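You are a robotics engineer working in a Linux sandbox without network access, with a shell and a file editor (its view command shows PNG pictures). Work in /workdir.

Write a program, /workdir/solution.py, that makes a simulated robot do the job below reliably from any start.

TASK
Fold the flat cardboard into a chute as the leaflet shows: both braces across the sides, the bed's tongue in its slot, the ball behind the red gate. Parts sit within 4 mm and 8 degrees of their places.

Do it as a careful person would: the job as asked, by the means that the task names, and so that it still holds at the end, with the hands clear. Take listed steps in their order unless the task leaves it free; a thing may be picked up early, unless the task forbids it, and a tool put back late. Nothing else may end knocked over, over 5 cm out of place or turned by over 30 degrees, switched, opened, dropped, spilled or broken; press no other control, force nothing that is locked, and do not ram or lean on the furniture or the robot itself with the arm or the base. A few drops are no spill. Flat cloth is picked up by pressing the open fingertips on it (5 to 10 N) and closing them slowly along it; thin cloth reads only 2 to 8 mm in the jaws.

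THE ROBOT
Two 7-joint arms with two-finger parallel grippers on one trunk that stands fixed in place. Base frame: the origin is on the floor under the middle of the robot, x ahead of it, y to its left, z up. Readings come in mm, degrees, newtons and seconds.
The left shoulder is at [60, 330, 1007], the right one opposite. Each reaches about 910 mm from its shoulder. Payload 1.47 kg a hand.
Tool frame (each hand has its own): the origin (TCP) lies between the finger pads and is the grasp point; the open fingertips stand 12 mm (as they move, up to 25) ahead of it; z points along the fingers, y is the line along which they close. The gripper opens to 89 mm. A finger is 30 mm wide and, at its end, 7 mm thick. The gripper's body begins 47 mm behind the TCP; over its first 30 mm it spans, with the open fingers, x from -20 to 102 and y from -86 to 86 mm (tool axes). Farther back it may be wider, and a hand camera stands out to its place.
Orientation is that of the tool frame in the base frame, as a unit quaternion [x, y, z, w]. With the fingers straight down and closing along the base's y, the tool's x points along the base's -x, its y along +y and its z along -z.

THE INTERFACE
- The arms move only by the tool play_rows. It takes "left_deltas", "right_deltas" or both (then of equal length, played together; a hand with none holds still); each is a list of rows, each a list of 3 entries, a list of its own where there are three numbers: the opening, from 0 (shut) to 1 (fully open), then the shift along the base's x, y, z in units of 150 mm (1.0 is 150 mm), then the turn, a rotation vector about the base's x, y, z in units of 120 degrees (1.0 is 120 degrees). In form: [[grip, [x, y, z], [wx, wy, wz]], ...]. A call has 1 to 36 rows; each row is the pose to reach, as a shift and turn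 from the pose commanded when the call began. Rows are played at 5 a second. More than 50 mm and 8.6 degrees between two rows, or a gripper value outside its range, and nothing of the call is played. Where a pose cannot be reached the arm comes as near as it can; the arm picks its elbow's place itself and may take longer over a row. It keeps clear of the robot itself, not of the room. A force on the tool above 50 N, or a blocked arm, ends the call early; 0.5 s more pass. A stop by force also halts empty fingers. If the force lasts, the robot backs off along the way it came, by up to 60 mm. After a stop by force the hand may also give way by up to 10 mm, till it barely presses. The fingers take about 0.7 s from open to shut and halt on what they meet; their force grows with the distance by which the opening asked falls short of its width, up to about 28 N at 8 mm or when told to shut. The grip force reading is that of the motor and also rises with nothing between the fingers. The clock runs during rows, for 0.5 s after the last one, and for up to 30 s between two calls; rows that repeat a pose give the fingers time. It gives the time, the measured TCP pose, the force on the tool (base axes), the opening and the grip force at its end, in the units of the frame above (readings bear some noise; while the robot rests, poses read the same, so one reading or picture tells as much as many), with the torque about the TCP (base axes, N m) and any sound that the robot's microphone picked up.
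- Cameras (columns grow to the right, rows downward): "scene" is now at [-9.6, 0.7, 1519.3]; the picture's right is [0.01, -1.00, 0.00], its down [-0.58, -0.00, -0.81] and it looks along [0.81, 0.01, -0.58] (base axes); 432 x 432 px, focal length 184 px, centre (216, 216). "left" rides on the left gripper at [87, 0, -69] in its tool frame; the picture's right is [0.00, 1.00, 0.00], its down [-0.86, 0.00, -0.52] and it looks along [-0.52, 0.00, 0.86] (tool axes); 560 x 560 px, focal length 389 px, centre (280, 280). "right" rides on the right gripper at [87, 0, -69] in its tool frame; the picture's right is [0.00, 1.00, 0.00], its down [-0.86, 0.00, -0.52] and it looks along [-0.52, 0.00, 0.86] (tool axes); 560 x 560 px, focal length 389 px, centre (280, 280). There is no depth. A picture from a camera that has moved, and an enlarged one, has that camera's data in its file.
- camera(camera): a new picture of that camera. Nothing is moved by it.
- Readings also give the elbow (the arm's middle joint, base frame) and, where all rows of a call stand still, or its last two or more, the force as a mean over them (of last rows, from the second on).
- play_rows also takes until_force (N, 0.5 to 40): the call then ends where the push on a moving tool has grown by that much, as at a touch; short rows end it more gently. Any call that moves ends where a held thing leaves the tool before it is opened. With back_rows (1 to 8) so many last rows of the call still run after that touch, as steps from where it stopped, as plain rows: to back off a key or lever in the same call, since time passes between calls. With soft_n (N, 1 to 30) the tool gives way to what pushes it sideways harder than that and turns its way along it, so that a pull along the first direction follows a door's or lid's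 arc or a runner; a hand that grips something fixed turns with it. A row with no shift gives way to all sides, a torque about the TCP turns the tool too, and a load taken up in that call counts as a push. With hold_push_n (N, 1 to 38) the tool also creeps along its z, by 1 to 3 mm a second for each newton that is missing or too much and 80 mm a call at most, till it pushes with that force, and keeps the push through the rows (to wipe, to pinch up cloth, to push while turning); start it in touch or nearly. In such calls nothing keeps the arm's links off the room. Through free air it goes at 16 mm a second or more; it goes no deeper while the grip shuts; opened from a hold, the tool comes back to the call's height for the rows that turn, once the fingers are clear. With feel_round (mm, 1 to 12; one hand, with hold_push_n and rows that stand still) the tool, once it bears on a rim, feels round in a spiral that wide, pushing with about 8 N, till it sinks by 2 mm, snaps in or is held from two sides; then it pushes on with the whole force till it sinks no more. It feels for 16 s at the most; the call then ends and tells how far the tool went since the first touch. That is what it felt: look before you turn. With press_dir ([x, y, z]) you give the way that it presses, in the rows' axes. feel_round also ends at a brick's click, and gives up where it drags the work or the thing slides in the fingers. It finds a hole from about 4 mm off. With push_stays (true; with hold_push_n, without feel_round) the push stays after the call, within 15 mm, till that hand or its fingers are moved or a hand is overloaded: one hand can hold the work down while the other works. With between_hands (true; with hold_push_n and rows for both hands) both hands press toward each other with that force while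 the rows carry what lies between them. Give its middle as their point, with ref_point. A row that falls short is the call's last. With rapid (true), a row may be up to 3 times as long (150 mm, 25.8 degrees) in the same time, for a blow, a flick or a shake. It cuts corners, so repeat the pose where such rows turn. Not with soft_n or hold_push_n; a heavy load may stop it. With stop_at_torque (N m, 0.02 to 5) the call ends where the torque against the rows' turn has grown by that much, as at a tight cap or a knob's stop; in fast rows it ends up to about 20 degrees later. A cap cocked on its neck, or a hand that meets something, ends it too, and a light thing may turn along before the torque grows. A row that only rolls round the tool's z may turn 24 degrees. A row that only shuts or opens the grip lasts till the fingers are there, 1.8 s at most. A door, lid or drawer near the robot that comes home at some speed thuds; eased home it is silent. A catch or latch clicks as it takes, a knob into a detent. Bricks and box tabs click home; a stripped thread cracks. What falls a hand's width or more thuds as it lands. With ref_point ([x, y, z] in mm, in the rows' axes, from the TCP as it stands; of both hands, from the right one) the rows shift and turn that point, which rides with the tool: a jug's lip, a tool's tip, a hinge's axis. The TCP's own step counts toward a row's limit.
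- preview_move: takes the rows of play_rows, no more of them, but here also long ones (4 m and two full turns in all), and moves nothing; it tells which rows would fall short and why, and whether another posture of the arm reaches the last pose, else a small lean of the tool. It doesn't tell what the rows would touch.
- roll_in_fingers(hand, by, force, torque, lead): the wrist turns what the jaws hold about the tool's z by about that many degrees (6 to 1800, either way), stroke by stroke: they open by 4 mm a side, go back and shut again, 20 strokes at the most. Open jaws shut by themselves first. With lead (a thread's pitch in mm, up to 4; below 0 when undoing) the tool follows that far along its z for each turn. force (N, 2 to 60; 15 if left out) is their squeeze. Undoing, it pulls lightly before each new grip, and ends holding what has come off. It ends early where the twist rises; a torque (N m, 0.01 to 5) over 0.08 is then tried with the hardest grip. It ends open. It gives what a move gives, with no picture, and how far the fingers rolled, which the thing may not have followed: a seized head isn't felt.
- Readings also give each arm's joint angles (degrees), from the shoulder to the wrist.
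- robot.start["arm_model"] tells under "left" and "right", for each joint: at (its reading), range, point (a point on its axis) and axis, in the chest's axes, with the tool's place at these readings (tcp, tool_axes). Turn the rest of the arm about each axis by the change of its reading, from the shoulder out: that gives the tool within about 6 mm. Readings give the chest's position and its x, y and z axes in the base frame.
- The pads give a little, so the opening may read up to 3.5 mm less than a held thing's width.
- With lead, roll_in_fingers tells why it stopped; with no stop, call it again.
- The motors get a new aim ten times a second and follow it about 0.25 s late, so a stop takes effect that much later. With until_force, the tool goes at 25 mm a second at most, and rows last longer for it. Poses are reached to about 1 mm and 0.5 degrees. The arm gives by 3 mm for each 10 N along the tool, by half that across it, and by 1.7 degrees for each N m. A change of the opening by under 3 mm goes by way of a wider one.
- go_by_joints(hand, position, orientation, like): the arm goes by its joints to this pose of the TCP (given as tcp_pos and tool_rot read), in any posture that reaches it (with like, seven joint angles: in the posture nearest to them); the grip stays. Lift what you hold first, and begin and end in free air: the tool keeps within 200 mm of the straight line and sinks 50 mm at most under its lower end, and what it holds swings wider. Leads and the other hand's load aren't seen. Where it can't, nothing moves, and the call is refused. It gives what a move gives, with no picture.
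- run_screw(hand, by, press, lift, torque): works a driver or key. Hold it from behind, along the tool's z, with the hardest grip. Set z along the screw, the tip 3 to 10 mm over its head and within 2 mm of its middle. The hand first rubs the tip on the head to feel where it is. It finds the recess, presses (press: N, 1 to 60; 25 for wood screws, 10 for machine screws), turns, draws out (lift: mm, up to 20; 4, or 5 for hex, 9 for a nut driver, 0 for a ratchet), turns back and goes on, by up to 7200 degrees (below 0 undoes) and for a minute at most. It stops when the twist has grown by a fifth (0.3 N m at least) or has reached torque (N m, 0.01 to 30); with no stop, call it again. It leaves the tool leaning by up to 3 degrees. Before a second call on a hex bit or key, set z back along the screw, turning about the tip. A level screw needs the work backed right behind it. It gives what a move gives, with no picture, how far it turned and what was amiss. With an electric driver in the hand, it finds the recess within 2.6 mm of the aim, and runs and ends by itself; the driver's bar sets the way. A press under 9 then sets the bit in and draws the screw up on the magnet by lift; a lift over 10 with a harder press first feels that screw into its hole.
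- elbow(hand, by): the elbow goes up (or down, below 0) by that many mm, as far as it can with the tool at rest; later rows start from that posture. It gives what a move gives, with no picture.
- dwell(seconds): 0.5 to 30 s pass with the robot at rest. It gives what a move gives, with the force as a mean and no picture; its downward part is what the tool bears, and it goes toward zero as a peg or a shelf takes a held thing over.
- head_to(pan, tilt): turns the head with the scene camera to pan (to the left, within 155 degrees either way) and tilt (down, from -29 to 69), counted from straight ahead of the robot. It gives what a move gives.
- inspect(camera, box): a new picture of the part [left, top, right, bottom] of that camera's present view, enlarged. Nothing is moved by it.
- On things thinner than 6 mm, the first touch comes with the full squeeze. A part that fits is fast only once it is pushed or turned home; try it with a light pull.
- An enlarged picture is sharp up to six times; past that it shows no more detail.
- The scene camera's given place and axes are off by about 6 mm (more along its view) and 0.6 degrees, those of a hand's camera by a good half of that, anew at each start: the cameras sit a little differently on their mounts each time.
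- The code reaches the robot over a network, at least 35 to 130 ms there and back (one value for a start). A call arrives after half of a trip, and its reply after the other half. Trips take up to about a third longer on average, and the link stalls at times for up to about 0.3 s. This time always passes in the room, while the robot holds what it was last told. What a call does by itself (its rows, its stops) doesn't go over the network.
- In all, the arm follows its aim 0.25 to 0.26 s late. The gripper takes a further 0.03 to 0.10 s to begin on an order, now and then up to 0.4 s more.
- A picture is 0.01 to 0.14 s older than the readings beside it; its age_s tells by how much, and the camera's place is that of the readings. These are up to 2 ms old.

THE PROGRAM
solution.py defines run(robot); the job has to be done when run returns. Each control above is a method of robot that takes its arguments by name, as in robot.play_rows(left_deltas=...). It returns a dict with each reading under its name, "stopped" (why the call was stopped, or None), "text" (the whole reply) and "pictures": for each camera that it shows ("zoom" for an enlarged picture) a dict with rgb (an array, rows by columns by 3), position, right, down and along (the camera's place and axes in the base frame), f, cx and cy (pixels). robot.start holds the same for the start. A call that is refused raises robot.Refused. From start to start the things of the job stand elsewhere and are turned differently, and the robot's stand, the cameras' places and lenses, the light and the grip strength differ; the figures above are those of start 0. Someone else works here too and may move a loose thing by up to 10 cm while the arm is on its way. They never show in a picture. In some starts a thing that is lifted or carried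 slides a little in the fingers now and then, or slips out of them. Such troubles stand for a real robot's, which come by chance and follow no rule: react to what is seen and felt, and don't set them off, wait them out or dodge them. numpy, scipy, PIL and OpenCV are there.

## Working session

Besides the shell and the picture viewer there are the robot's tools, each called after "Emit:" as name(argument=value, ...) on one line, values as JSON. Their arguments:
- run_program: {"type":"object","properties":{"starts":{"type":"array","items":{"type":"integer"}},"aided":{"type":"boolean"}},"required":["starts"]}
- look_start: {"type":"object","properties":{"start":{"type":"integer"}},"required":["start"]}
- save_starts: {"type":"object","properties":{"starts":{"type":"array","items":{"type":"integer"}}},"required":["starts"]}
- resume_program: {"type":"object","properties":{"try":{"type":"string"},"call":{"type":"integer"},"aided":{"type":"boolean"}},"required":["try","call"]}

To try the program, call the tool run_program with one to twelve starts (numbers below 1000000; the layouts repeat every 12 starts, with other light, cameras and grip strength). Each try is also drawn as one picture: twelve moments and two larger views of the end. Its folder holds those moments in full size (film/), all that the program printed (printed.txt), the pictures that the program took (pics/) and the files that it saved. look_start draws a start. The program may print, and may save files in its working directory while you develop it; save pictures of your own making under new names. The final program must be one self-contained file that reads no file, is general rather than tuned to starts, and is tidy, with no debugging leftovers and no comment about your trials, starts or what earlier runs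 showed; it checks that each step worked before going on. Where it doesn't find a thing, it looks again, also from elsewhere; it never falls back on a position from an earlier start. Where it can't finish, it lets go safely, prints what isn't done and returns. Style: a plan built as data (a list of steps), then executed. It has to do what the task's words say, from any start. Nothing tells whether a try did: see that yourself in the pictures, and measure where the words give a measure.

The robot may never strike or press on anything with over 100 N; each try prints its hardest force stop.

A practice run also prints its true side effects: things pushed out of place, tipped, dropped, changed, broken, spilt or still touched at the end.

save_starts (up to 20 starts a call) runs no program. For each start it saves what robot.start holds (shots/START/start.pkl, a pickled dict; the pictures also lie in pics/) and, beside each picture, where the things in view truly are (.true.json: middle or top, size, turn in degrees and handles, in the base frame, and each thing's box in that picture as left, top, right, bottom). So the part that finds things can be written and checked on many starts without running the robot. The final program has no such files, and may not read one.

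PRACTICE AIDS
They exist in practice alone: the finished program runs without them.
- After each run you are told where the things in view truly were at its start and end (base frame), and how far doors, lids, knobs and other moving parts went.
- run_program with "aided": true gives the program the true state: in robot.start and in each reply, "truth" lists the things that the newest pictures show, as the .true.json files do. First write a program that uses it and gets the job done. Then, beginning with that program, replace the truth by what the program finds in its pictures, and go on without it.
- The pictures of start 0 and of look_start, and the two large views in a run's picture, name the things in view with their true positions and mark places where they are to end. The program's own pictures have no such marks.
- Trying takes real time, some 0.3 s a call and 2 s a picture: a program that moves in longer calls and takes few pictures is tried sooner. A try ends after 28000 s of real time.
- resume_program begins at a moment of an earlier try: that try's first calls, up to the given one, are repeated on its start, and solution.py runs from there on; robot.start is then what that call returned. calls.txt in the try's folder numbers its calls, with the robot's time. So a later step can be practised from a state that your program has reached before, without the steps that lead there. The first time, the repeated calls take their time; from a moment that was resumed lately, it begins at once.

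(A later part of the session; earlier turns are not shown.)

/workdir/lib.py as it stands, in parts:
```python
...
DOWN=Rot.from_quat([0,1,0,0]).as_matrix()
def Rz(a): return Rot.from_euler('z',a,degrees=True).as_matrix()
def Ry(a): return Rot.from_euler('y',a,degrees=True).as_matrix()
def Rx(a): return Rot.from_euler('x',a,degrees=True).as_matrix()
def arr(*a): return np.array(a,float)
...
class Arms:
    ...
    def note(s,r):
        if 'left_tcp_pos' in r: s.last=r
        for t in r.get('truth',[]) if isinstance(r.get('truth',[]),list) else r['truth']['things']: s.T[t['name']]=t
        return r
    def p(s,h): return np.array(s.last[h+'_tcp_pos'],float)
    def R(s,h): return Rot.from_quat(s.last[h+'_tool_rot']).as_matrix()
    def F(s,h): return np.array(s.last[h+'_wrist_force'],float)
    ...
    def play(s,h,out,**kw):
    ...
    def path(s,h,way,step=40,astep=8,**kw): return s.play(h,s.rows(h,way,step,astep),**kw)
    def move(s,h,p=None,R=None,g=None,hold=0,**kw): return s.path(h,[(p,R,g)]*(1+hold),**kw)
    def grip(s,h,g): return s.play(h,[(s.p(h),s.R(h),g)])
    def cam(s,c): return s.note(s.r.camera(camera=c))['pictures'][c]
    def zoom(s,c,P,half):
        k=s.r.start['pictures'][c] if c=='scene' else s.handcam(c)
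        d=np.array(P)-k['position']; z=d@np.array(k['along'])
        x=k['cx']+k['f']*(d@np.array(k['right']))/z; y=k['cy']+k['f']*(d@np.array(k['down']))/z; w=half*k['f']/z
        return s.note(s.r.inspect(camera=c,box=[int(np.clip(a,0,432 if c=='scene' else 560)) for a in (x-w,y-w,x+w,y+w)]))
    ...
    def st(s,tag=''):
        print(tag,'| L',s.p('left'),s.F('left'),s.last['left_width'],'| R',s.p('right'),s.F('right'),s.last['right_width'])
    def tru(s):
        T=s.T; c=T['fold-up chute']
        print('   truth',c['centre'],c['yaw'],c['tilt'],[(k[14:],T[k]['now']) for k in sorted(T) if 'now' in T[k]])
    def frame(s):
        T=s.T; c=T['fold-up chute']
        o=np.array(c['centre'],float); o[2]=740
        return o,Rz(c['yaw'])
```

View /workdir/m.png

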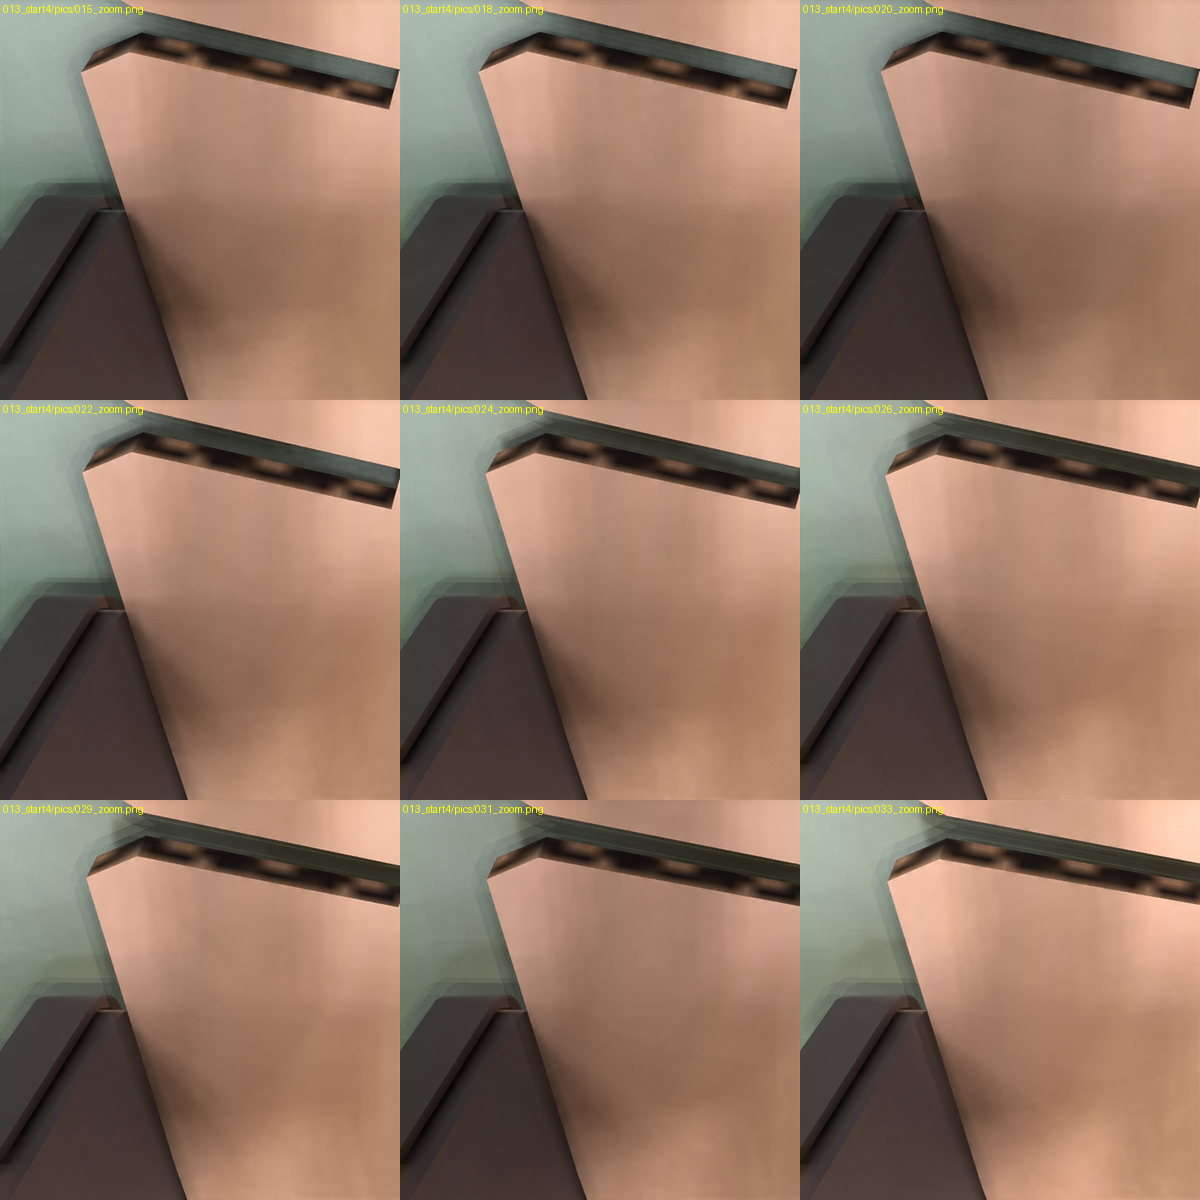

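```bash
cd /workdir; cat > solution.py <<'E'
import sys; sys.path.insert(0,'/workdir')
from lib import *
def run(robot):
    A=Arms(robot); A.cam('left'); A.g['right']=0.35
    o,C=A.frame(); W=lambda u,v,z:o+C@arr(u,v,z)
    loc=lambda h:C.T@(A.p(h)-o)
    u=-25; v=-(149-(u+130)*0.343); s=-1
    n=C@arr(-0.326,0.946,0)
    off=A.R('left')@arr(0,-44.4,12.5)
    d=(W(u,v,0)-A.p('left')-off)@n; print('gap',d)
    def look(t):
        A.cam('left'); print(t,loc('left')+C.T@off,C.T@A.F('left'),A.last['left_ft_torque'],A.last['left_width']); A.tru()
    A.move('left',A.p('left')+n*(d+1),step=2,hold_push_n=2,press_dir=[0,0,-1]); look('edge')
    p0=A.p('left'); R=A.R('left'); L=-v-28-3
    out=[]
    for th in [0,0,1.5,3,5,7,9,12,15,18,21,25,30,35,40,45,50,55,60]:
        t=np.radians(th); out.append((p0+C@arr(0,L*(1-np.cos(t))+2+0.2*min(th,25),L*np.sin(t)),R,1))
    A.play('left',out); look('arc')
    r=A.note(robot.dwell(seconds=2)); print(r['left_mean force'])
    for k in range(3):
        A.move('left',A.p('left')+C@arr(0,10,-3),step=4); look('in')
        r=A.note(robot.dwell(seconds=2)); print(r['left_mean force'])
    A.cam('scene')
    A.move('left',A.p('left')+C@arr(0,-40,0),step=8); look('back')
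    A.move('left',A.p('left')+C@arr(0,0,80),step=20); look('back')
    robot.dwell(seconds=10); look('later')
E
```

```text
(no output)
```

Emit:
resume_program(try="009_start4", call=7, aided=true)

```text
start 4: the program ran to its end; ended at 57 s after 22 calls; force stops 0; side effects: fr card is still touched; picture: runs/014_start4/film.png
truly, at the start (base frame, mm): fold-up chute middle [558.0, 240.0, 741.0], turned -93.0 degrees; tall brace middle [611.0, -71.0, 785.0], turned -3.0 degrees; low brace middle [620.0, -1.0, 767.0], turned -3.0 degrees; red gate middle [490.0, 6.0, 784.0], turned -3.0 degrees; orange ball middle [491.0, -64.0, 771.0], turned -93.0 degrees; small parts board middle [553.0, -33.0, 751.0], turned -93.0 degrees; yellow towel middle [525.0, -311.0, 768.0]; fold-up chute near side middle [490.0, 269.0, 741.0], turned to 0.0 degrees (shut 90.0, open 0.0); fold-up chute far side middle [629.0, 261.0, 741.0], turned to 0.0 degrees (shut 90.0, open 0.0); fold-up chute back wall middle [568.0, 413.0, 741.0], turned to -0.0 degrees (shut 90.0, open 0.0)
truly, at the end (base frame, mm): fold-up chute middle [563.0, 243.0, 741.0], turned -94.0 degrees; low brace middle [620.0, -1.0, 767.0], turned -3.0 degrees; red gate middle [490.0, 6.0, 784.0], turned -3.0 degrees; orange ball middle [491.0, -64.0, 771.0], turned -93.0 degrees; fold-up chute far side middle [634.0, 262.0, 742.0], turned to 0.0 degrees (shut 90.0, open 0.0); fold-up chute near side middle [495.0, 272.0, 742.0], turned to 0.1 degrees (shut 90.0, open 0.0); small parts board middle [553.0, -33.0, 751.0], turned -93.0 degrees; fold-up chute back wall middle [575.0, 415.0, 742.0], turned to -0.0 degrees (shut 90.0, open 0.0); chute leaflet middle [863.0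, 252.0, 873.0], turned -81.0 degrees; fold-up chute long bed middle [587.0, 585.0, 742.0], turned to -0.0 degrees (shut 109.0, open 0.0); blue t-shirt middle [880.0, -82.0, 771.0]
truly, parts that move: fold-up chute near side turns from 90 (shut) to 0 (open) degrees: 0 at the start, 0 to 0.1 on the way, 0.1 at the end; fold-up chute far side turns from 90 (shut) to 0 (open) degrees: 0 at the start, 0 to 0.1 on the way, 0 at the end; fold-up chute back wall turns from 90 (shut) to 0 (open) degrees: -0 at the start, -0 to -0 on the way, -0 at the end; fold-up chute long bed turns from 109 (shut) to 0 (open) degrees: -0 at the start, -0 to -0 on the way, -0 at the end
gap 9.413433372158943
edge [ -23.3 -112.1   -0.1] [ 3.1 -1.2  2.8] [-0.02, 0.1, 0.05] 88.7
   truth [560.0, 242.0, 741.0] -93.0 0 [('far side', 0.0), ('long bed', 0.0), ('near side', 0.1)]
arc [-23.4 -63.6  70.9] [ 0.2 -0.4 -0.3] [0.01, 0.02, -0.04] 88.7
   truth [562.0, 242.0, 741.0] -94.0 0 [('back wall', 0.0), ('far side', 0.1), ('long bed', -0.0), ('near side', 0.1)]
[0.11, -0.11, 0.05]
in [-23.9 -53.4  67.7] [-0.5 -0.1 -0.4] [0.01, -0.01, 0.01] 88.7
   truth [562.0, 242.0, 741.0] -94.0 0 [('back wall', -0.0), ('far side', 0.1), ('long bed', -0.0), ('near side', 0.1)]
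[0.04, -0.15, 0.1]
in [-23.8 -43.5  64.4] [ 0.4 -0.3 -0.4] [0.01, -0.05, -0.01] 88.7
   truth [562.0, 242.0, 741.0] -94.0 0 [('back wall', -0.0), ('far side', 0.1), ('long bed', -0.0), ('near side', 0.1)]
[-0.09, 0.0, -0.1]
in [-23.3 -33.4  61.1] [-0.5  0.4 -0.5] [0.0, -0.02, 0.02] 88.7
   truth [562.0, 242.0, 741.0] -94.0 0 [('back wall', -0.0), ('far side', 0.0), ('long bed', -0.0), ('near side', 0.1)]
[0.14, 0.19, 0.11]
back [-23.6 -73.1  61.8] [ 0.5 -0.7 -1. ] [0.0, -0.01, 0.0] 88.7
   truth [562.0, 243.0, 741.0] -94.0 0 [('back wall', -0.0), ('far side', 0.0), ('long bed', -0.0), ('near side', 0.1)]
back [-23.3 -73.  140.8] [ 0.3 -0.3  0.1] [0.03, 0.0, -0.04] 88.7
   truth [562.0, 243.0, 741.0] -94.0 0 [('back wall', -0.0), ('far side', 0.0), ('long bed', -0.0), ('near side', 0.1)]
later [-23.3 -73.  140.8] [ 0.3 -0.3  0.1] [0.03, 0.0, -0.04] 88.7
   truth [563.0, 243.0, 741.0] -94.0 0 [('back wall', -0.0), ('far side', 0.0), ('long bed', -0.0), ('near side', 0.1)]
```

```bash
cd /workdir; cat > solution.py <<'E'
import sys; sys.path.insert(0,'/workdir')
from lib import *
def run(robot):
    A=Arms(robot); A.cam('left'); A.g['right']=0.35
    o,C=A.frame(); W=lambda u,v,z:o+C@arr(u,v,z)
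    loc=lambda h:C.T@(A.p(h)-o)
    u=-25; v=-(149-(u+130)*0.343); s=-1
    n=C@arr(-0.326,0.946,0)
    off=A.R('left')@arr(0,-44.4,12.5)
    d=(W(u,v,0)-A.p('left')-off)@n; print('gap',d)
    def look(t):
        A.cam('left'); print(t,loc('left')+C.T@off,C.T@A.F('left'),A.last['left_ft_torque'],A.last['left_width']); A.tru()
    A.move('left',A.p('left')+n*(d+1),step=2,hold_push_n=2,press_dir=[0,0,-1]); look('edge')
    A.move('left',hold=3,hold_push_n=5,press_dir=list(n),push_stays=True)
    L=-v-28-3
    arc=lambda th:C@arr(0,L*(1-np.cos(np.radians(th))),L*np.sin(np.radians(th)))
    for a,b,k in [(0,3,8),(3,12,10),(12,24,10),(24,36,8),(36,48,6),(48,60,6)]:
        p0=A.p('left'); R=A.R('left')
        A.play('left',[(p0+arc(t)-arc(a),R,1) for t in np.linspace(a,b,k+1)[1:]],hold_push_n=5 if a<20 else 3,press_dir=list(n*np.cos(np.radians(a))-arr(0,0,np.sin(np.radians(a)))),push_stays=True); look(b)
    for k in range(3):
        A.move('left',A.p('left')+C@arr(0,10,-3),step=4); look('in')
        r=A.note(robot.dwell(seconds=2)); print(r['left_mean force'])
    A.cam('scene')
    A.move('left',A.p('left')+C@arr(0,-40,0),step=8); look('back')
    A.move('left',A.p('left')+C@arr(0,0,80),step=20); look('back')
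    robot.dwell(seconds=10); look('later')
E
```

```text
(no output)
```

Emit:
resume_program(try="009_start4", call=7, aided=true)

```text
start 4: the program ran to its end; ended at 64 s after 32 calls; force stops 0; side effects: fr card is still touched; picture: runs/015_start4/film.png
truly, at the start (base frame, mm): fold-up chute middle [558.0, 240.0, 741.0], turned -93.0 degrees; tall brace middle [611.0, -71.0, 785.0], turned -3.0 degrees; low brace middle [620.0, -1.0, 767.0], turned -3.0 degrees; red gate middle [490.0, 6.0, 784.0], turned -3.0 degrees; orange ball middle [491.0, -64.0, 771.0], turned -93.0 degrees; small parts board middle [553.0, -33.0, 751.0], turned -93.0 degrees; yellow towel middle [525.0, -311.0, 768.0]; fold-up chute near side middle [490.0, 269.0, 741.0], turned to 0.0 degrees (shut 90.0, open 0.0); fold-up chute far side middle [629.0, 261.0, 741.0], turned to 0.0 degrees (shut 90.0, open 0.0); fold-up chute back wall middle [568.0, 413.0, 741.0], turned to -0.0 degrees (shut 90.0, open 0.0)
truly, at the end (base frame, mm): fold-up chute middle [567.0, 243.0, 741.0], turned -96.0 degrees; low brace middle [620.0, -1.0, 767.0], turned -3.0 degrees; red gate middle [490.0, 6.0, 784.0], turned -3.0 degrees; orange ball middle [491.0, -64.0, 771.0], turned -93.0 degrees; fold-up chute near side middle [514.0, 274.0, 772.0], turned to 47.5 degrees (shut 90.0, open 0.0); fold-up chute far side middle [640.0, 260.0, 742.0], turned to 0.1 degrees (shut 90.0, open 0.0); small parts board middle [553.0, -33.0, 751.0], turned -93.0 degrees; fold-up chute back wall middle [587.0, 415.0, 742.0], turned to 0.1 degrees (shut 90.0, open 0.0); chute leaflet middle [863.0, 252.0, 873.0], turned -81.0 degrees; fold-up chute long bed middle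 [606.0, 584.0, 742.0], turned to -0.1 degrees (shut 109.0, open 0.0); blue t-shirt middle [880.0, -82.0, 771.0]
truly, parts that move: fold-up chute near side turns from 90 (shut) to 0 (open) degrees: 0 at the start, 0 to 90.4 on the way, 47.5 at the end; fold-up chute far side turns from 90 (shut) to 0 (open) degrees: 0 at the start, 0 to 0.1 on the way, 0.1 at the end; fold-up chute back wall turns from 90 (shut) to 0 (open) degrees: -0 at the start, -0 to 0.1 on the way, 0.1 at the end; fold-up chute long bed turns from 109 (shut) to 0 (open) degrees: -0 at the start, -0.1 to -0 on the way, -0.1 at the end
gap 9.413433372158943
edge [ -23.5 -112.2   -0.1] [ 1.5 -1.6  3.2] [-0.01, 0.12, -0.02] 88.7
   truth [560.0, 242.0, 741.0] -93.0 0 [('far side', 0.0), ('long bed', -0.0), ('near side', 0.1)]
3 [ -25.1 -109.6    2.5] [-0.2 -3.1 -0.5] [0.05, 0.0, -0.09] 88.7
   truth [562.0, 242.0, 741.0] -94.0 0 [('far side', 0.0), ('long bed', -0.0), ('near side', 2.0)]
12 [ -26.3 -105.5   14.4] [-0.7 -4.9  0.9] [0.0, 0.05, -0.15] 88.7
   truth [564.0, 242.0, 741.0] -95.0 0 [('far side', 0.0), ('long bed', -0.0), ('near side', 10.6)]
24 [-26.7 -98.7  30.5] [-0.7 -3.4  0.5] [-0.03, 0.07, -0.14] 88.7
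   truth [566.0, 242.0, 741.0] -96.0 0 [('back wall', 0.0), ('far side', 0.1), ('long bed', -0.0), ('near side', 22.3)]
36 [-26.2 -89.4  46.8] [ 1.5 -2.6  0. ] [-0.01, 0.09, -0.01] 88.7
   truth [566.0, 242.0, 741.0] -96.0 0 [('back wall', 0.0), ('far side', 0.1), ('long bed', -0.0), ('near side', 34.8)]
48 [-26.  -77.6  60.8] [ 1.  -3.4  1.6] [-0.04, 0.14, -0.03] 88.7
   truth [566.0, 242.0, 741.0] -96.0 0 [('back wall', 0.0), ('far side', 0.1), ('long bed', -0.0), ('near side', 47.0)]
60 [-25.7 -63.7  71.5] [ 1.2 -2.6  1.9] [-0.02, 0.16, 0.0] 88.7
   truth [566.0, 243.0, 741.0] -96.0 0 [('back wall', 0.0), ('far side', 0.1), ('long bed', -0.0), ('near side', 58.6)]
in [-25.2 -54.   75.9] [ 0.4 -7.7 15.7] [-0.13, 0.75, -0.03] 89.0
   truth [566.0, 243.0, 741.0] -96.0 0 [('back wall', 0.1), ('far side', 0.1), ('long bed', -0.1), ('near side', 65.6)]
[-8.09, -0.85, 15.57]
in [-21.8 -41.3  77.5] [ 5.  -7.4 21. ] [-0.25, 0.81, 0.03] 89.6
   truth [567.0, 243.0, 741.0] -96.0 0 [('back wall', 0.1), ('far side', 0.1), ('long bed', -0.1), ('near side', 79.9)]
[-8.09, -4.59, 20.23]
in [-20.2 -32.2  76.4] [ 7.7 -9.2 24. ] [-0.22, 0.83, 0.08] 89.1
   truth [567.0, 243.0, 741.0] -96.0 0 [('back wall', 0.1), ('far side', 0.1), ('long bed', -0.1), ('near side', 88.7)]
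[-9.11, -7.96, 21.86]
back [-25.5 -73.2  62.5] [-0.1  0.2  0.5] [-0.02, -0.03, 0.03] 88.7
   truth [567.0, 243.0, 741.0] -96.0 0 [('back wall', 0.1), ('far side', 0.1), ('long bed', -0.1), ('near side', 50.2)]
back [-26.9 -73.  142. ] [-0.1  0.1  0.1] [0.03, -0.01, -0.03] 88.7
   truth [567.0, 243.0, 741.0] -96.0 0 [('back wall', 0.1), ('far side', 0.1), ('long bed', -0.1), ('near side', 47.5)]
later [-26.9 -73.  142. ] [-0.1  0.1  0.1] [0.03, -0.01, -0.03] 88.7
   truth [567.0, 243.0, 741.0] -96.0 0 [('back wall', 0.1), ('far side', 0.1), ('long bed', -0.1), ('near side', 47.5)]
```

```bash
cd /workdir; cat > exp1.py <<'E'
from lib import *
def tiplen(w): return np.interp(w,[0,20,45,60,75,88.7],[24.4,24.8,23.0,20.5,17,12.5])
def drag(A,d,dyaw=0):
    o,C=A.frame(); W=lambda u,v,z:o+C@arr(u,v,z)
    R=C@DOWN; t=tiplen(66)
    A.path('left',[(W(-172,0,250),R,66/88.7),(W(-172,0,t+8),R)])
    A.move('left',W(-172,0,t-6),until_force=3); A.st('table'); print('tip',A.p('left')[2]-740)
    A.move('left',A.p('left')+[0,0,tiplen(52)-t+0.3],g=48/88.7,hold=3); A.st('pinch')
    A.move('left',A.p('left')+d,Rz(dyaw)@R,step=6); A.st('dragged')
    A.grip('left',66/88.7)
    A.move('left',A.p('left')+[0,0,150],g=1); A.cam('left'); A.cam('scene'); A.tru()
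def hold(A,u,v,w=0,F=25):
    o,C=A.frame(); W=lambda u,v,z:o+C@arr(u,v,z)
    Rh=C@Ry(40)@DOWN; off=Rh@arr(-13,0,24.4)
    A.path('right',[(W(u,v,110)-off,Rh,w/88.7),(W(u,v,12)-off,Rh)])
    A.move('right',W(u,v,-6)-off,Rh,until_force=5); print('touch',C.T@(A.p('right')+off-o))
    A.move('right',hold=4,hold_push_n=F,press_dir=[0,0,-1],push_stays=True); A.st('hold')
def side(A,s,top=120):
    o,C=A.frame(); W=lambda u,v,z:o+C@arr(u,v,z)
    u=-22; h=149-(u+130)*0.343; v=s*h
    n=C@arr(-0.326,-s*0.946,0)
    Rl=C@Rz(-s*19)@Rx(-s*4)@DOWN
    off=Rl@arr(0,s*44.4,12.5)
    def look(t):
        A.cam('left'); print(t,C.T@(A.p('left')+off-o),C.T@A.F('left'),end=' '); A.tru()
    A.path('left',[(W(u,v,160)-7*n-off,Rl,1),(W(u,v,8)-7*n-off,Rl,1)])
    A.move('left',W(u,v,-6)-7*n-off,until_force=3); look('table')
    o,C=A.frame()
    d=(W(u,v,0)-A.p('left')-off)@n
    A.move('left',A.p('left')+n*(d+1),step=2,hold_push_n=2,press_dir=[0,0,-1])
    A.move('left',hold=3,hold_push_n=5,press_dir=list(n),push_stays=True)
    L=h-28-3
    arc=lambda th:C@arr(0,-s*L*(1-np.cos(np.radians(th))),L*np.sin(np.radians(th)))
    for a,b,k in [(0,3,8),(3,12,10),(12,30,12),(30,50,10),(50,70,8),(70,90,8),(90,105,6),(105,top,6)]:
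        p0=A.p('left'); R=A.R('left'); m=np.radians((a+b)/2)
        A.play('left',[(p0+arc(t)-arc(a),R,1) for t in np.linspace(a,b,k+1)[1:]],hold_push_n=5 if a<20 else 3,press_dir=list(n*np.cos(m)-arr(0,0,np.sin(m))),push_stays=True)
        if b>10: look(b)
    A.move('left',A.p('left')+C@arr(0,0,80),step=10); look('up')
E
cat > solution.py <<'E'
import sys; sys.path.insert(0,'/workdir')
from exp1 import *
def run(robot):
    A=Arms(robot)
    drag(A,arr(-70,30,0),4)
    hold(A,88,10)
    side(A,-1)
    A.move('right',A.p('right')+[0,0,60])
    A.cam('right');A.tru()
    hold(A,88,-8)
    side(A,1)
    A.move('right',A.p('right')+[0,0,60])
    A.cam('right');A.tru()
E
```

```text
(no output)
```

Emit:
run_program(starts=[0], aided=true)

```text
start 0: the program ran to its end; ended at 90 s after 63 calls; force stops 0; side effects: none; picture: runs/016_start0/film.png
truly, at the start (base frame, mm): fold-up chute middle [684.0, 202.0, 741.0], turned -98.0 degrees; tall brace middle [709.0, -68.0, 785.0], turned -2.0 degrees; low brace middle [717.0, 2.0, 767.0], turned -2.0 degrees; red gate middle [587.0, 7.0, 784.0], turned -2.0 degrees; orange ball middle [589.0, -63.0, 771.0], turned -92.0 degrees; fold-up chute near side middle [618.0, 235.0, 741.0], turned to 0.0 degrees (shut 90.0, open 0.0); small parts board middle [651.0, -31.0, 751.0], turned -92.0 degrees; yellow towel middle [625.0, -311.0, 768.0]; fold-up chute back wall middle [707.0, 373.0, 741.0], turned to -0.0 degrees (shut 90.0, open 0.0); fold-up chute far side middle [757.0, 217.0, 741.0], turned to 0.0 degrees (shut 90.0, open 0.0)
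truly, at the end (base frame, mm): fold-up chute middle [633.0, 234.0, 741.0], turned -94.0 degrees; low brace middle [717.0, 2.0, 767.0], turned -2.0 degrees; orange ball middle [589.0, -63.0, 771.0], turned -92.0 degrees; fold-up chute far side middle [687.0, 255.0, 776.0], turned to 55.3 degrees (shut 90.0, open 0.0); fold-up chute near side middle [565.0, 264.0, 742.0], turned to 0.0 degrees (shut 90.0, open 0.0); small parts board middle [651.0, -31.0, 751.0], turned -92.0 degrees; fold-up chute back wall middle [646.0, 406.0, 741.0], turned to 0.0 degrees (shut 90.0, open 0.0); fold-up chute long bed middle [659.0, 576.0, 741.0], turned to 0.0 degrees (shut 109.0, open 0.0); chute leaflet middle [958.0, 264.0, 873.0], turned -103.0 degrees; blue t-shirt middle [980.0, -82.0, 771.0]
truly, parts that move: fold-up chute near side turns from 90 (shut) to 0 (open) degrees: 0 at the start, 0 to 1.6 on the way, 0 at the end; fold-up chute back wall turns from 90 (shut) to 0 (open) degrees: -0 at the start, -0 to -0 on the way, 0 at the end; fold-up chute far side turns from 90 (shut) to 0 (open) degrees: 0 at the start, 0 to 120 on the way, 55.3 at the end; fold-up chute long bed turns from 109 (shut) to 0 (open) degrees: 0 at the start, 0 to 0 on the way, 0 at the end
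), ('long bed', -0.0), ('near side', 0.0)]
120 [-35.4  47.9  17.1] [-0.   0.1 -0.2]    truth [636.0, 233.0, 741.0] -96.0 0 [('back wall', -0.0), ('far side', 0.1), ('long bed', -0.0), ('near side', 0.0)]
up [-34.7  47.9  95.9] [0.1 0.1 0.1]    truth [636.0, 233.0, 741.0] -96.0 0 [('back wall', -0.0), ('far side', 0.1), ('long bed', -0.0), ('near side', 0.0)]
   truth [634.0, 231.0, 741.0] -97.0 0 [('back wall', -0.0), ('far side', 0.0), ('long bed', 0.0), ('near side', 0.0)]
  STOP stopped in row 1 (right hand): the force on the tool changed by as much as was asked; the commanded pose now lies on the row's line, as far along as the tool got
touch [87.7 -7.6  4.4]
hold | L [721.8 274.5 851.5] [-0.1  0.3 -0.9] 88.8 | R [618.  141.1 770.7] [-7.1 -6.5 24.8] 0.0
  STOP stopped in row 1 (left hand): the force on the tool changed by as much as was asked; the commanded pose now lies on the row's line, as far along as the tool got
table [-19.6 117.8   0. ] [-0.6  0.1  1.4]    truth [638.0, 234.0, 741.0] -96.0 0 [('back wall', -0.0), ('far side', 0.1), ('long bed', -0.0), ('near side', 0.1)]
12 [-24.1 106.3  15.9] [-1.3  4.2  0.3]    truth [636.0, 235.0, 741.0] -95.0 0 [('back wall', -0.0), ('far side', 11.5), ('long bed', -0.0), ('near side', 0.1)]
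30 [-24.9  96.1  39.4] [-1.3  4.9  1. ]    truth [634.0, 236.0, 741.0] -94.0 0 [('back wall', -0.0), ('far side', 28.7), ('long bed', -0.0), ('near side', 0.1)]
50 [-24.   79.   61.7] [0.9 3.7 2.6]    truth [634.0, 236.0, 741.0] -94.0 0 [('back wall', 0.0), ('far side', 47.5), ('long bed', -0.0), ('near side', 0.1)]
70 [-23.   55.   77.4] [-0.6  2.8  2.9]    truth [634.0, 236.0, 741.0] -94.0 0 [('back wall', 0.0), ('far side', 66.9), ('long bed', -0.0), ('near side', 0.1)]
90 [-22.4  27.   84.4] [0.3 0.1 3.6]    truth [635.0, 236.0, 741.0] -94.0 0 [('back wall', 0.0), ('far side', 86.7), ('long bed', -0.0), ('near side', 0.1)]
105 [-21.8   6.3  82.9] [ 1.1 -0.5  3.2]    truth [635.0, 236.0, 741.0] -94.0 0 [('back wall', 0.0), ('far side', 101.3), ('long bed', -0.0), ('near side', 0.1)]
120 [-22.8 -14.1  71.7] [-0.3  0.9  1.1]    truth [635.0, 236.0, 741.0] -94.0 0 [('back wall', -0.0), ('far side', 120.0), ('long bed', -0.0), ('near side', 0.1)]
up [-23.1 -14.3 152. ] [ 0.1  0.2 -0.2]    truth [635.0, 236.0, 741.0] -94.0 0 [('back wall', -0.0), ('far side', 57.3), ('long bed', -0.0), ('near side', 0.1)]
   truth [633.0, 234.0, 741.0] -94.0 0 [('back wall', 0.0), ('far side', 55.3), ('long bed', 0.0), ('near side', 0.0)]
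```

```bash
cd /workdir; cut -c1-200 $(ls -d runs/* | tail -1)/printed.txt | grep -v STOP | head -22
```

```text
table | L [707.5 372.6 759.8] [0.1 1.  0.6] 65.4 | R [ 451.  -104.5 1022.3] [ 0.5 -0.3  0.4] 88.8
tip 19.799999999999955
pinch | L [708.1 372.7 762.7] [ 0.7 -0.1  2.4] 50.1 | R [ 451.  -104.5 1022.3] [0.8 0.6 1.2] 88.8
dragged | L [638.3 401.7 762.9] [ 0.2 -0.6  2.9] 50.1 | R [ 451.  -104.5 1022.3] [0.4 1.2 0.6] 88.8
   truth [626.0, 230.0, 741.0] -94.0 0 [('back wall', -0.0), ('far side', 0.0), ('long bed', 0.0), ('near side', 0.1)]
touch [88.1 10.9  4.3]
hold | L [638.7 401.1 912.4] [0.  0.  0.5] 88.8 | R [632.7 137.4 770.5] [-8.6 -5.6 25.7] 0.0
table [ -19.  -118.6    0.2] [-0.1 -0.3  0.1]    truth [630.0, 232.0, 741.0] -94.0 0 [('back wall', -0.0), ('far side', 0.1), ('long bed', -0.0), ('near side', 0.0)]
12 [-26.6 -98.2  15.1] [-0.3 -0.1 -0.8]    truth [636.0, 233.0, 741.0] -96.0 0 [('back wall', -0.0), ('far side', 0.1), ('long bed', -0.0), ('near side', 0.0)]
30 [-33.1 -71.   31.4] [ 0.8  0.3 -0.3]    truth [636.0, 233.0, 741.0] -96.0 0 [('back wall', -0.0), ('far side', 0.1), ('long bed', -0.0), ('near side', 0.0)]
50 [-34.5 -46.   47.7] [-0.7 -0.2  0.4]    truth [636.0, 233.0, 741.0] -96.0 0 [('back wall', -0.0), ('far side', 0.1), ('long bed', -0.0), ('near side', 0.0)]
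70 [-36.9 -17.3  54. ] [ 0.2 -0.5  0. ]    truth [636.0, 233.0, 741.0] -96.0 0 [('back wall', -0.0), ('far side', 0.1), ('long bed', -0.0), ('near side', 0.0)]
90 [-36.6  12.2  48. ] [ 0.1  0.2 -0.2]    truth [636.0, 233.0, 741.0] -96.0 0 [('back wall', -0.0), ('far side', 0.1), ('long bed', -0.0), ('near side', 0.0)]
105 [-36.3  32.1  34.8] [-0.2 -0.3 -0.8]    truth [636.0, 233.0, 741.0] -96.0 0 [('back wall', -0.0), ('far side', 0.1), ('long bed', -0.0), ('near side', 0.0)]
120 [-35.4  47.9  17.1] [-0.   0.1 -0.2]    truth [636.0, 233.0, 741.0] -96.0 0 [('back wall', -0.0), ('far side', 0.1), ('long bed', -0.0), ('near side', 0.0)]
up [-34.7  47.9  95.9] [0.1 0.1 0.1]    truth [636.0, 233.0, 741.0] -96.0 0 [('back wall', -0.0), ('far side', 0.1), ('long bed', -0.0), ('near side', 0.0)]
   truth [634.0, 231.0, 741.0] -97.0 0 [('back wall', -0.0), ('far side', 0.0), ('long bed', 0.0), ('near side', 0.0)]
touch [87.7 -7.6  4.4]
hold | L [721.8 274.5 851.5] [-0.1  0.3 -0.9] 88.8 | R [618.  141.1 770.7] [-7.1 -6.5 24.8] 0.0
table [-19.6 117.8   0. ] [-0.6  0.1  1.4]    truth [638.0, 234.0, 741.0] -96.0 0 [('back wall', -0.0), ('far side', 0.1), ('long bed', -0.0), ('near side', 0.1)]
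12 [-24.1 106.3  15.9] [-1.3  4.2  0.3]    truth [636.0, 235.0, 741.0] -95.0 0 [('back wall', -0.0), ('far side', 11.5), ('long bed', -0.0), ('near side', 0.1)]
30 [-24.9  96.1  39.4] [-1.3  4.9  1. ]    truth [634.0, 236.0, 741.0] -94.0 0 [('back wall', -0.0), ('far side', 28.7), ('long bed', -0.0), ('near side', 0.1)]
```

```bash
cd /workdir; tail -8 runs/016_start0/calls.txt; cat > solution.py <<'E'
import sys; sys.path.insert(0,'/workdir')
from exp1 import *
def run(robot):
    A=Arms(robot); A.g['right']=0; A.cam('left'); A.tru()
    o,C=A.frame()
    robot.dwell(seconds=20); A.cam('left'); A.tru()
    p0=A.p('left')
    A.move('left',A.p('left')+C@arr(0,0,80),step=10); A.cam('left'); A.tru()
    for t in (1,3,10,30):
        robot.dwell(seconds=t); A.cam('left'); A.tru()
E
```

```text
56 84.4 s play_rows
57 84.5 s camera
58 86.2 s play_rows
59 86.3 s camera
60 88.5 s play_rows
61 88.5 s camera
62 89.6 s play_rows
63 89.7 s camera
```

Emit:
resume_program(try="016_start0", call=58, aided=true)

```text
start 0: the program ran to its end; ended at 156 s after 13 calls; force stops 0; side effects: fr card is still touched; picture: runs/017_start0/film.png
truly, at the start (base frame, mm): fold-up chute middle [684.0, 202.0, 741.0], turned -98.0 degrees; tall brace middle [709.0, -68.0, 785.0], turned -2.0 degrees; low brace middle [717.0, 2.0, 767.0], turned -2.0 degrees; red gate middle [587.0, 7.0, 784.0], turned -2.0 degrees; orange ball middle [589.0, -63.0, 771.0], turned -92.0 degrees; fold-up chute near side middle [618.0, 235.0, 741.0], turned to 0.0 degrees (shut 90.0, open 0.0); small parts board middle [651.0, -31.0, 751.0], turned -92.0 degrees; yellow towel middle [625.0, -311.0, 768.0]; fold-up chute back wall middle [707.0, 373.0, 741.0], turned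 to -0.0 degrees (shut 90.0, open 0.0); fold-up chute far side middle [757.0, 217.0, 741.0], turned to 0.0 degrees (shut 90.0, open 0.0)
truly, at the end (base frame, mm): fold-up chute middle [635.0, 238.0, 741.0], turned -93.0 degrees; low brace middle [717.0, 2.0, 767.0], turned -2.0 degrees; fold-up chute far side middle [679.0, 260.0, 781.0], turned to 70.2 degrees (shut 90.0, open 0.0); fold-up chute near side middle [567.0, 266.0, 742.0], turned to 0.2 degrees (shut 90.0, open 0.0); small parts board middle [651.0, -31.0, 751.0], turned -92.0 degrees; fold-up chute back wall middle [645.0, 410.0, 741.0], turned to -0.0 degrees (shut 90.0, open 0.0); chute leaflet middle [958.0, 264.0, 873.0], turned -103.0 degrees; fold-up chute long bed middle [654.0, 580.0, 742.0], turned to -0.0 degrees (shut 109.0, open 0.0); blue t-shirt middle [980.0, -82.0, 771.0]
truly, parts that move: fold-up chute near side turns from 90 (shut) to 0 (open) degrees: 0 at the start, 0 to 9.9 on the way, 0.2 at the end; fold-up chute back wall turns from 90 (shut) to 0 (open) degrees: -0 at the start, -0 to -0 on the way, -0 at the end; fold-up chute far side turns from 90 (shut) to 0 (open) degrees: 0 at the start, 0 to 121.4 on the way, 70.2 at the end; fold-up chute long bed turns from 109 (shut) to 0 (open) degrees: 0 at the start, -0.1 to 0 on the way, -0 at the end
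   truth [634.0, 237.0, 741.0] -94.0 0 [('back wall', -0.0), ('far side', 121.2), ('long bed', -0.0), ('near side', 0.1)]
   truth [635.0, 238.0, 741.0] -93.0 0 [('back wall', -0.0), ('far side', 121.4), ('long bed', -0.0), ('near side', 0.2)]
   truth [635.0, 238.0, 741.0] -93.0 0 [('back wall', -0.0), ('far side', 70.3), ('long bed', -0.0), ('near side', 0.2)]
   truth [635.0, 238.0, 741.0] -93.0 0 [('back wall', -0.0), ('far side', 70.3), ('long bed', -0.0), ('near side', 0.2)]
   truth [635.0, 238.0, 741.0] -93.0 0 [('back wall', -0.0), ('far side', 70.3), ('long bed', -0.0), ('near side', 0.2)]
   truth [635.0, 238.0, 741.0] -93.0 0 [('back wall', -0.0), ('far side', 70.3), ('long bed', -0.0), ('near side', 0.2)]
   truth [635.0, 238.0, 741.0] -93.0 0 [('back wall', -0.0), ('far side', 70.2), ('long bed', -0.0), ('near side', 0.2)]
```

```bash
cd /workdir; cat > solution.py <<'E'
import sys; sys.path.insert(0,'/workdir')
from exp1 import *
def run(robot):
    A=Arms(robot); A.g['right']=0; A.cam('left'); A.tru()
    o,C=A.frame()
    for k in range(3): robot.dwell(seconds=30)
    A.cam('left'); A.tru()
    p0=A.p('left')
    A.move('left',A.p('left')+C@arr(0,0,80),step=10); A.cam('left'); A.tru()
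    A.cam('scene');A.zoom('scene',o,200)
E
```

```text
(no output)
```

Emit:
resume_program(try="016_start0", call=58, aided=true)

```text
start 0: the program crashed; ended at 179 s after 8 calls; force stops 0; side effects: fr card is still touched; picture: runs/018_start0/film.png
truly, at the start (base frame, mm): fold-up chute middle [684.0, 202.0, 741.0], turned -98.0 degrees; tall brace middle [709.0, -68.0, 785.0], turned -2.0 degrees; low brace middle [717.0, 2.0, 767.0], turned -2.0 degrees; red gate middle [587.0, 7.0, 784.0], turned -2.0 degrees; orange ball middle [589.0, -63.0, 771.0], turned -92.0 degrees; fold-up chute near side middle [618.0, 235.0, 741.0], turned to 0.0 degrees (shut 90.0, open 0.0); small parts board middle [651.0, -31.0, 751.0], turned -92.0 degrees; yellow towel middle [625.0, -311.0, 768.0]; fold-up chute back wall middle [707.0, 373.0, 741.0], turned to -0.0 degrees (shut 90.0, open 0.0); fold-up chute far side middle [757.0, 217.0, 741.0], turned to 0.0 degrees (shut 90.0, open 0.0)
truly, at the end (base frame, mm): fold-up chute middle [635.0, 238.0, 741.0], turned -93.0 degrees; low brace middle [717.0, 2.0, 767.0], turned -2.0 degrees; fold-up chute far side middle [679.0, 260.0, 781.0], turned to 70.5 degrees (shut 90.0, open 0.0); fold-up chute near side middle [567.0, 266.0, 742.0], turned to 0.3 degrees (shut 90.0, open 0.0); small parts board middle [651.0, -31.0, 751.0], turned -92.0 degrees; fold-up chute back wall middle [644.0, 411.0, 741.0], turned to -0.0 degrees (shut 90.0, open 0.0); chute leaflet middle [958.0, 264.0, 873.0], turned -103.0 degrees; fold-up chute long bed middle [653.0, 580.0, 742.0], turned to -0.0 degrees (shut 109.0, open 0.0); blue t-shirt middle [980.0, -82.0, 771.0]
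truly, parts that move: fold-up chute near side turns from 90 (shut) to 0 (open) degrees: 0 at the start, 0 to 0.3 on the way, 0.3 at the end; fold-up chute back wall turns from 90 (shut) to 0 (open) degrees: -0 at the start, -0 to -0 on the way, -0 at the end; fold-up chute far side turns from 90 (shut) to 0 (open) degrees: 0 at the start, 0 to 121.7 on the way, 70.5 at the end; fold-up chute long bed turns from 109 (shut) to 0 (open) degrees: -0 at the start, -0 to -0 on the way, -0 at the end
   truth [634.0, 237.0, 741.0] -94.0 0 [('back wall', -0.0), ('far side', 121.2), ('long bed', -0.0), ('near side', 0.1)]
   truth [635.0, 238.0, 741.0] -93.0 0 [('back wall', 0.0), ('far side', 121.7), ('long bed', -0.0), ('near side', 0.3)]
   truth [635.0, 238.0, 741.0] -93.0 0 [('back wall', -0.0), ('far side', 70.5), ('long bed', -0.0), ('near side', 0.3)]
Traceback (most recent call last):
  File "solution.py", line 10, in run
    A.cam('scene');A.zoom('scene',o,200)
                   ~~~~~~^^^^^^^^^^^^^^^
  File "/workdir/lib.py", line 57, in zoom
    k=s.r.start['pictures'][c] if c=='scene' else s.handcam(c)
      ~~~~~~~~~~~~~~~~~~~~~^^^
KeyError: 'scene'
```

```bash
cd /workdir; cat >> exp1.py <<'E'
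def rot(ax,a): return Rot.from_rotvec(np.array(ax)/np.linalg.norm(ax)*a,degrees=True).as_matrix()
def pinch(A,s,phi=30,F=16,ue=60,steps=1):
    o,C=A.frame(); W=lambda u,v,z:o+C@arr(u,v,z)
    h=149-(ue+130)*0.343; n=C@arr(-0.326,-s*0.946,0); E=W(ue,s*h,0)
    w1=(h-19)/0.946; w0=w1+8
    R=C@Rz(-s*19)@Rx(-s*2.2)@DOWN
    def look(t):
        A.cam('left'); print(t,C.T@(A.p('left')-o),C.T@A.F('left'),A.R('left').T@A.last['left_ft_torque']*10,A.last['left_width'],A.last['left_gripper_force'],end=' '); A.tru()
    M=E+n*w1/2+arr(0,0,1.5)
    A.path('left',[(M+[0,0,150],R,w0/88.7),(M-R[:,2]*(tiplen(w0)+8),R)])
    A.move('left',M-R[:,2]*(tiplen(w0)-6),until_force=3); look('touch')
    z0=A.p('left')[2]
    A.move('left',A.p('left')+[0,0,tiplen(w1)-tiplen(w0)-0.5],g=(w1+1)/88.7,hold=2); look('near')
    A.move('left',hold=4,hold_push_n=F,press_dir=[0,0,-1],push_stays=True); look('press')
    A.move('left',g=(w1-4)/88.7,hold=2); look('pinch')
    R0=A.R('left'); p0=A.p('left'); w=A.last['left_width']
    loc=lambda w:arr(0,-s*(w/2+6.3),tiplen(w))
    P=p0+R0@loc(w); ax=np.cross(n,[0,0,-1])
    L=h-28; a=14
    for k in range(steps):
        out=[]
        for f in np.linspace(k/steps,(k+1)/steps,15//steps+1)[1:]:
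            ph=np.radians(phi*f); th=ph+np.arcsin(a*np.sin(ph)/L); d=(L*np.cos(th-ph)+a*np.cos(ph))-(L+a)
            wk=w+d-2*f; Rk=rot(ax,phi*f)@R0
            out.append((P-Rk@loc(wk),Rk,(w1-4+d-2*f)/88.7))
        A.play('left',out); look('rot')
    A.note(A.r.dwell(seconds=10)); look('set')
    A.move('left',A.p('left')-A.R('left')[:,2]*3,g=(w0+3)/88.7,hold=1); look('open')
    A.move('left',A.p('left')+[0,0,100]); look('up')
E
cat > solution.py <<'E'
import sys; sys.path.insert(0,'/workdir')
from exp1 import *
def run(robot):
    A=Arms(robot)
    pinch(A,-1)
    pinch(A,1)
E
```

```text
(no output)
```

Emit:
run_program(starts=[2], aided=true)

```text
start 2: the program ran to its end; ended at 58 s after 35 calls; force stops 0; side effects: none; picture: runs/019_start2/film.png
truly, at the start (base frame, mm): fold-up chute middle [604.0, 121.0, 741.0], turned -102.0 degrees; tall brace middle [710.0, -177.0, 785.0], turned -6.0 degrees; low brace middle [723.0, -108.0, 767.0], turned -6.0 degrees; red gate middle [594.0, -94.0, 784.0], turned -6.0 degrees; orange ball middle [591.0, -164.0, 771.0], turned -96.0 degrees; fold-up chute near side middle [540.0, 159.0, 741.0], turned to 0.0 degrees (shut 90.0, open 0.0); small parts board middle [655.0, -136.0, 751.0], turned -96.0 degrees; fold-up chute far side middle [677.0, 131.0, 741.0], turned to 0.0 degrees (shut 90.0, open 0.0); fold-up chute back wall middle [639.0, 290.0, 741.0], turned to -0.0 degrees (shut 90.0, open 0.0); yellow towel middle [575.0, -411.0, 768.0]
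truly, at the end (base frame, mm): fold-up chute middle [611.0, 124.0, 741.0], turned -102.0 degrees; tall brace middle [710.0, -177.0, 785.0], turned -6.0 degrees; low brace middle [723.0, -108.0, 767.0], turned -6.0 degrees; red gate middle [594.0, -94.0, 784.0], turned -6.0 degrees; orange ball middle [591.0, -164.0, 771.0], turned -96.0 degrees; fold-up chute far side middle [684.0, 133.0, 746.0], turned to 5.8 degrees (shut 90.0, open 0.0); fold-up chute near side middle [548.0, 162.0, 746.0], turned to 6.2 degrees (shut 90.0, open 0.0); small parts board middle [655.0, -136.0, 751.0], turned -96.0 degrees; fold-up chute back wall middle [646.0, 293.0, 742.0], turned to 0.0 degrees (shut 90.0, open 0.0); chute leaflet middle [969.0, 254.0, 873.0], turned -75.0 degrees; blue t-shirt middle [930.0, -182.0, 771.0]; yellow towel middle [575.0, -411.0, 768.0]; fold-up chute long bed middle [681.0, 459.0, 742.0], turned to -0.0 degrees (shut 109.0, open 0.0)
truly, parts that move: fold-up chute near side turns from 90 (shut) to 0 (open) degrees: 0 at the start, 0 to 6.3 on the way, 6.2 at the end; fold-up chute far side turns from 90 (shut) to 0 (open) degrees: 0 at the start, 0 to 5.8 on the way, 5.8 at the end; fold-up chute back wall turns from 90 (shut) to 0 (open) degrees: -0 at the start, -0 to -0 on the way, 0 at the end; fold-up chute long bed turns from 109 (shut) to 0 (open) degrees: 0 at the start, 0 to 0 on the way, -0 at the end
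45.2 -36.5  31.9] [-0.   0.6  1.6] [-0.5 -0.4 -0.1] 61.7 0.6    truth [608.0, 121.0, 741.0] -102.0 0 [('back wall', 0.0), ('far side', -0.0), ('long bed', -0.0), ('near side', 6.3)]
set [ 45.1 -36.6  31.9] [-0.5 -0.1  1.8] [-0.5 -0.2  0.5] 61.7 0.4    truth [608.0, 121.0, 741.0] -102.0 0 [('back wall', 0.0), ('far side', -0.0), ('long bed', -0.0), ('near side', 6.3)]
open [ 44.8 -35.9  34.1] [ 1.  -0.8  1.2] [-0.4  0.1 -0.2] 79.7 0.1    truth [612.0, 122.0, 741.0] -102.0 0 [('back wall', 0.0), ('far side', -0.0), ('long bed', -0.0), ('near side', 6.3)]
up [ 44.4 -35.7 134.6] [0.2 0.1 1.2] [ 0.1  0.1 -0.3] 79.7 0.1    truth [612.0, 122.0, 741.0] -102.0 0 [('back wall', 0.0), ('far side', -0.0), ('long bed', -0.0), ('near side', 6.3)]
  STOP stopped in row 1 (left hand): the force on the tool changed by as much as was asked; the commanded pose now lies on the row's line, as far along as the tool got
touch [49.1 53.  18.3] [-0.2 -0.   1. ] [-0.8 -0.1 -0.1] 77.8 0.1    truth [612.0, 122.0, 741.0] -102.0 0 [('back wall', 0.0), ('far side', 0.0), ('long bed', 0.0), ('near side', 6.3)]
near [49.3 52.8 20.2] [-0.  -0.3  3.4] [-0.5 -0.2 -0.1] 69.4 0.4    truth [612.0, 121.0, 741.0] -102.0 0 [('back wall', 0.0), ('far side', 0.0), ('long bed', -0.0), ('near side', 6.3)]
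press [49.7 53.8 19. ] [-0.6 -4.7 16.4] [ 4.1 -0.5  0. ] 72.4 7.6    truth [612.0, 121.0, 741.0] -102.0 0 [('back wall', 0.0), ('far side', 0.0), ('long bed', -0.0), ('near side', 6.3)]
pinch [50.1 55.2 20.6] [-0.6 -3.8 17.9] [ 2.8 -0.6  0.1] 67.3 7.1    truth [613.0, 121.0, 741.0] -102.0 0 [('back wall', 0.0), ('far side', 0.2), ('long bed', -0.0), ('near side', 6.3)]
  STOP stopped in row 14 (left hand): the held thing left the tool; the commanded pose is now the measured one
rot [44.6 38.1 27.6] [ 0.5 -0.4  2. ] [-0.1 -0.7 -0.6] 77.4 0.1    truth [610.0, 123.0, 741.0] -102.0 0 [('back wall', 0.0), ('far side', 5.8), ('long bed', -0.0), ('near side', 6.1)]
set [43.7 39.1 28.1] [-0.4 -1.3  2.8] [ 0.5 -0.3 -0.4] 62.0 0.4    truth [614.0, 122.0, 741.0] -101.0 0 [('back wall', 0.0), ('far side', 5.8), ('long bed', -0.0), ('near side', 6.1)]
open [43.7 38.1 30.6] [0.5 0.7 1. ] [ 0.2 -0.5  0.1] 80.4 0.0    truth [611.0, 123.0, 741.0] -102.0 0 [('back wall', 0.0), ('far side', 5.8), ('long bed', -0.0), ('near side', 6.2)]
up [ 42.9  38.  129.1] [ 0.3 -0.5  0. ] [-0.3  0.3  0.1] 80.0 0.1    truth [611.0, 124.0, 741.0] -102.0 0 [('back wall', 0.0), ('far side', 5.8), ('long bed', -0.0), ('near side', 6.2)]
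```

```bash
cd /workdir; cut -c1-200 $(ls -d runs/* | tail -1)/printed.txt | grep -v STOP | head -8
```

```text
touch [ 48.4 -52.4  18.3] [ 0.3 -0.4  0.7] [ 0.5 -0.3  0.3] 77.6 0.4    truth [604.0, 121.0, 741.0] -102.0 0 [('back wall', -0.0), ('far side', 0.0), ('long bed', 0.0), ('near side', 0.0)]
near [ 49.1 -52.2  20.3] [ 0.1 -1.2  2. ] [ 0.9 -0.1  0.1] 70.1 0.8    truth [604.0, 121.0, 741.0] -102.0 0 [('back wall', -0.0), ('far side', -0.0), ('long bed', 0.0), ('near side', 0.0)]
press [ 48.5 -51.1  19.3] [-2.7 -5.6 16.1] [4.3 0.8 0.5] 71.9 6.3    truth [604.0, 121.0, 741.0] -102.0 0 [('back wall', 0.0), ('far side', 0.0), ('long bed', -0.0), ('near side', 0.0)]
pinch [ 48.9 -50.3  20.6] [-3.4 -6.3 18.8] [3.1 2.  0.3] 68.0 8.3    truth [605.0, 121.0, 741.0] -101.0 0 [('back wall', -0.0), ('far side', -0.0), ('long bed', -0.0), ('near side', 0.0)]
rot [ 45.2 -36.5  31.9] [-0.   0.6  1.6] [-0.5 -0.4 -0.1] 61.7 0.6    truth [608.0, 121.0, 741.0] -102.0 0 [('back wall', 0.0), ('far side', -0.0), ('long bed', -0.0), ('near side', 6.3)]
set [ 45.1 -36.6  31.9] [-0.5 -0.1  1.8] [-0.5 -0.2  0.5] 61.7 0.4    truth [608.0, 121.0, 741.0] -102.0 0 [('back wall', 0.0), ('far side', -0.0), ('long bed', -0.0), ('near side', 6.3)]
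open [ 44.8 -35.9  34.1] [ 1.  -0.8  1.2] [-0.4  0.1 -0.2] 79.7 0.1    truth [612.0, 122.0, 741.0] -102.0 0 [('back wall', 0.0), ('far side', -0.0), ('long bed', -0.0), ('near side', 6.3)]
up [ 44.4 -35.7 134.6] [0.2 0.1 1.2] [ 0.1  0.1 -0.3] 79.7 0.1    truth [612.0, 122.0, 741.0] -102.0 0 [('back wall', 0.0), ('far side', -0.0), ('long bed', -0.0), ('near side', 6.3)]
```

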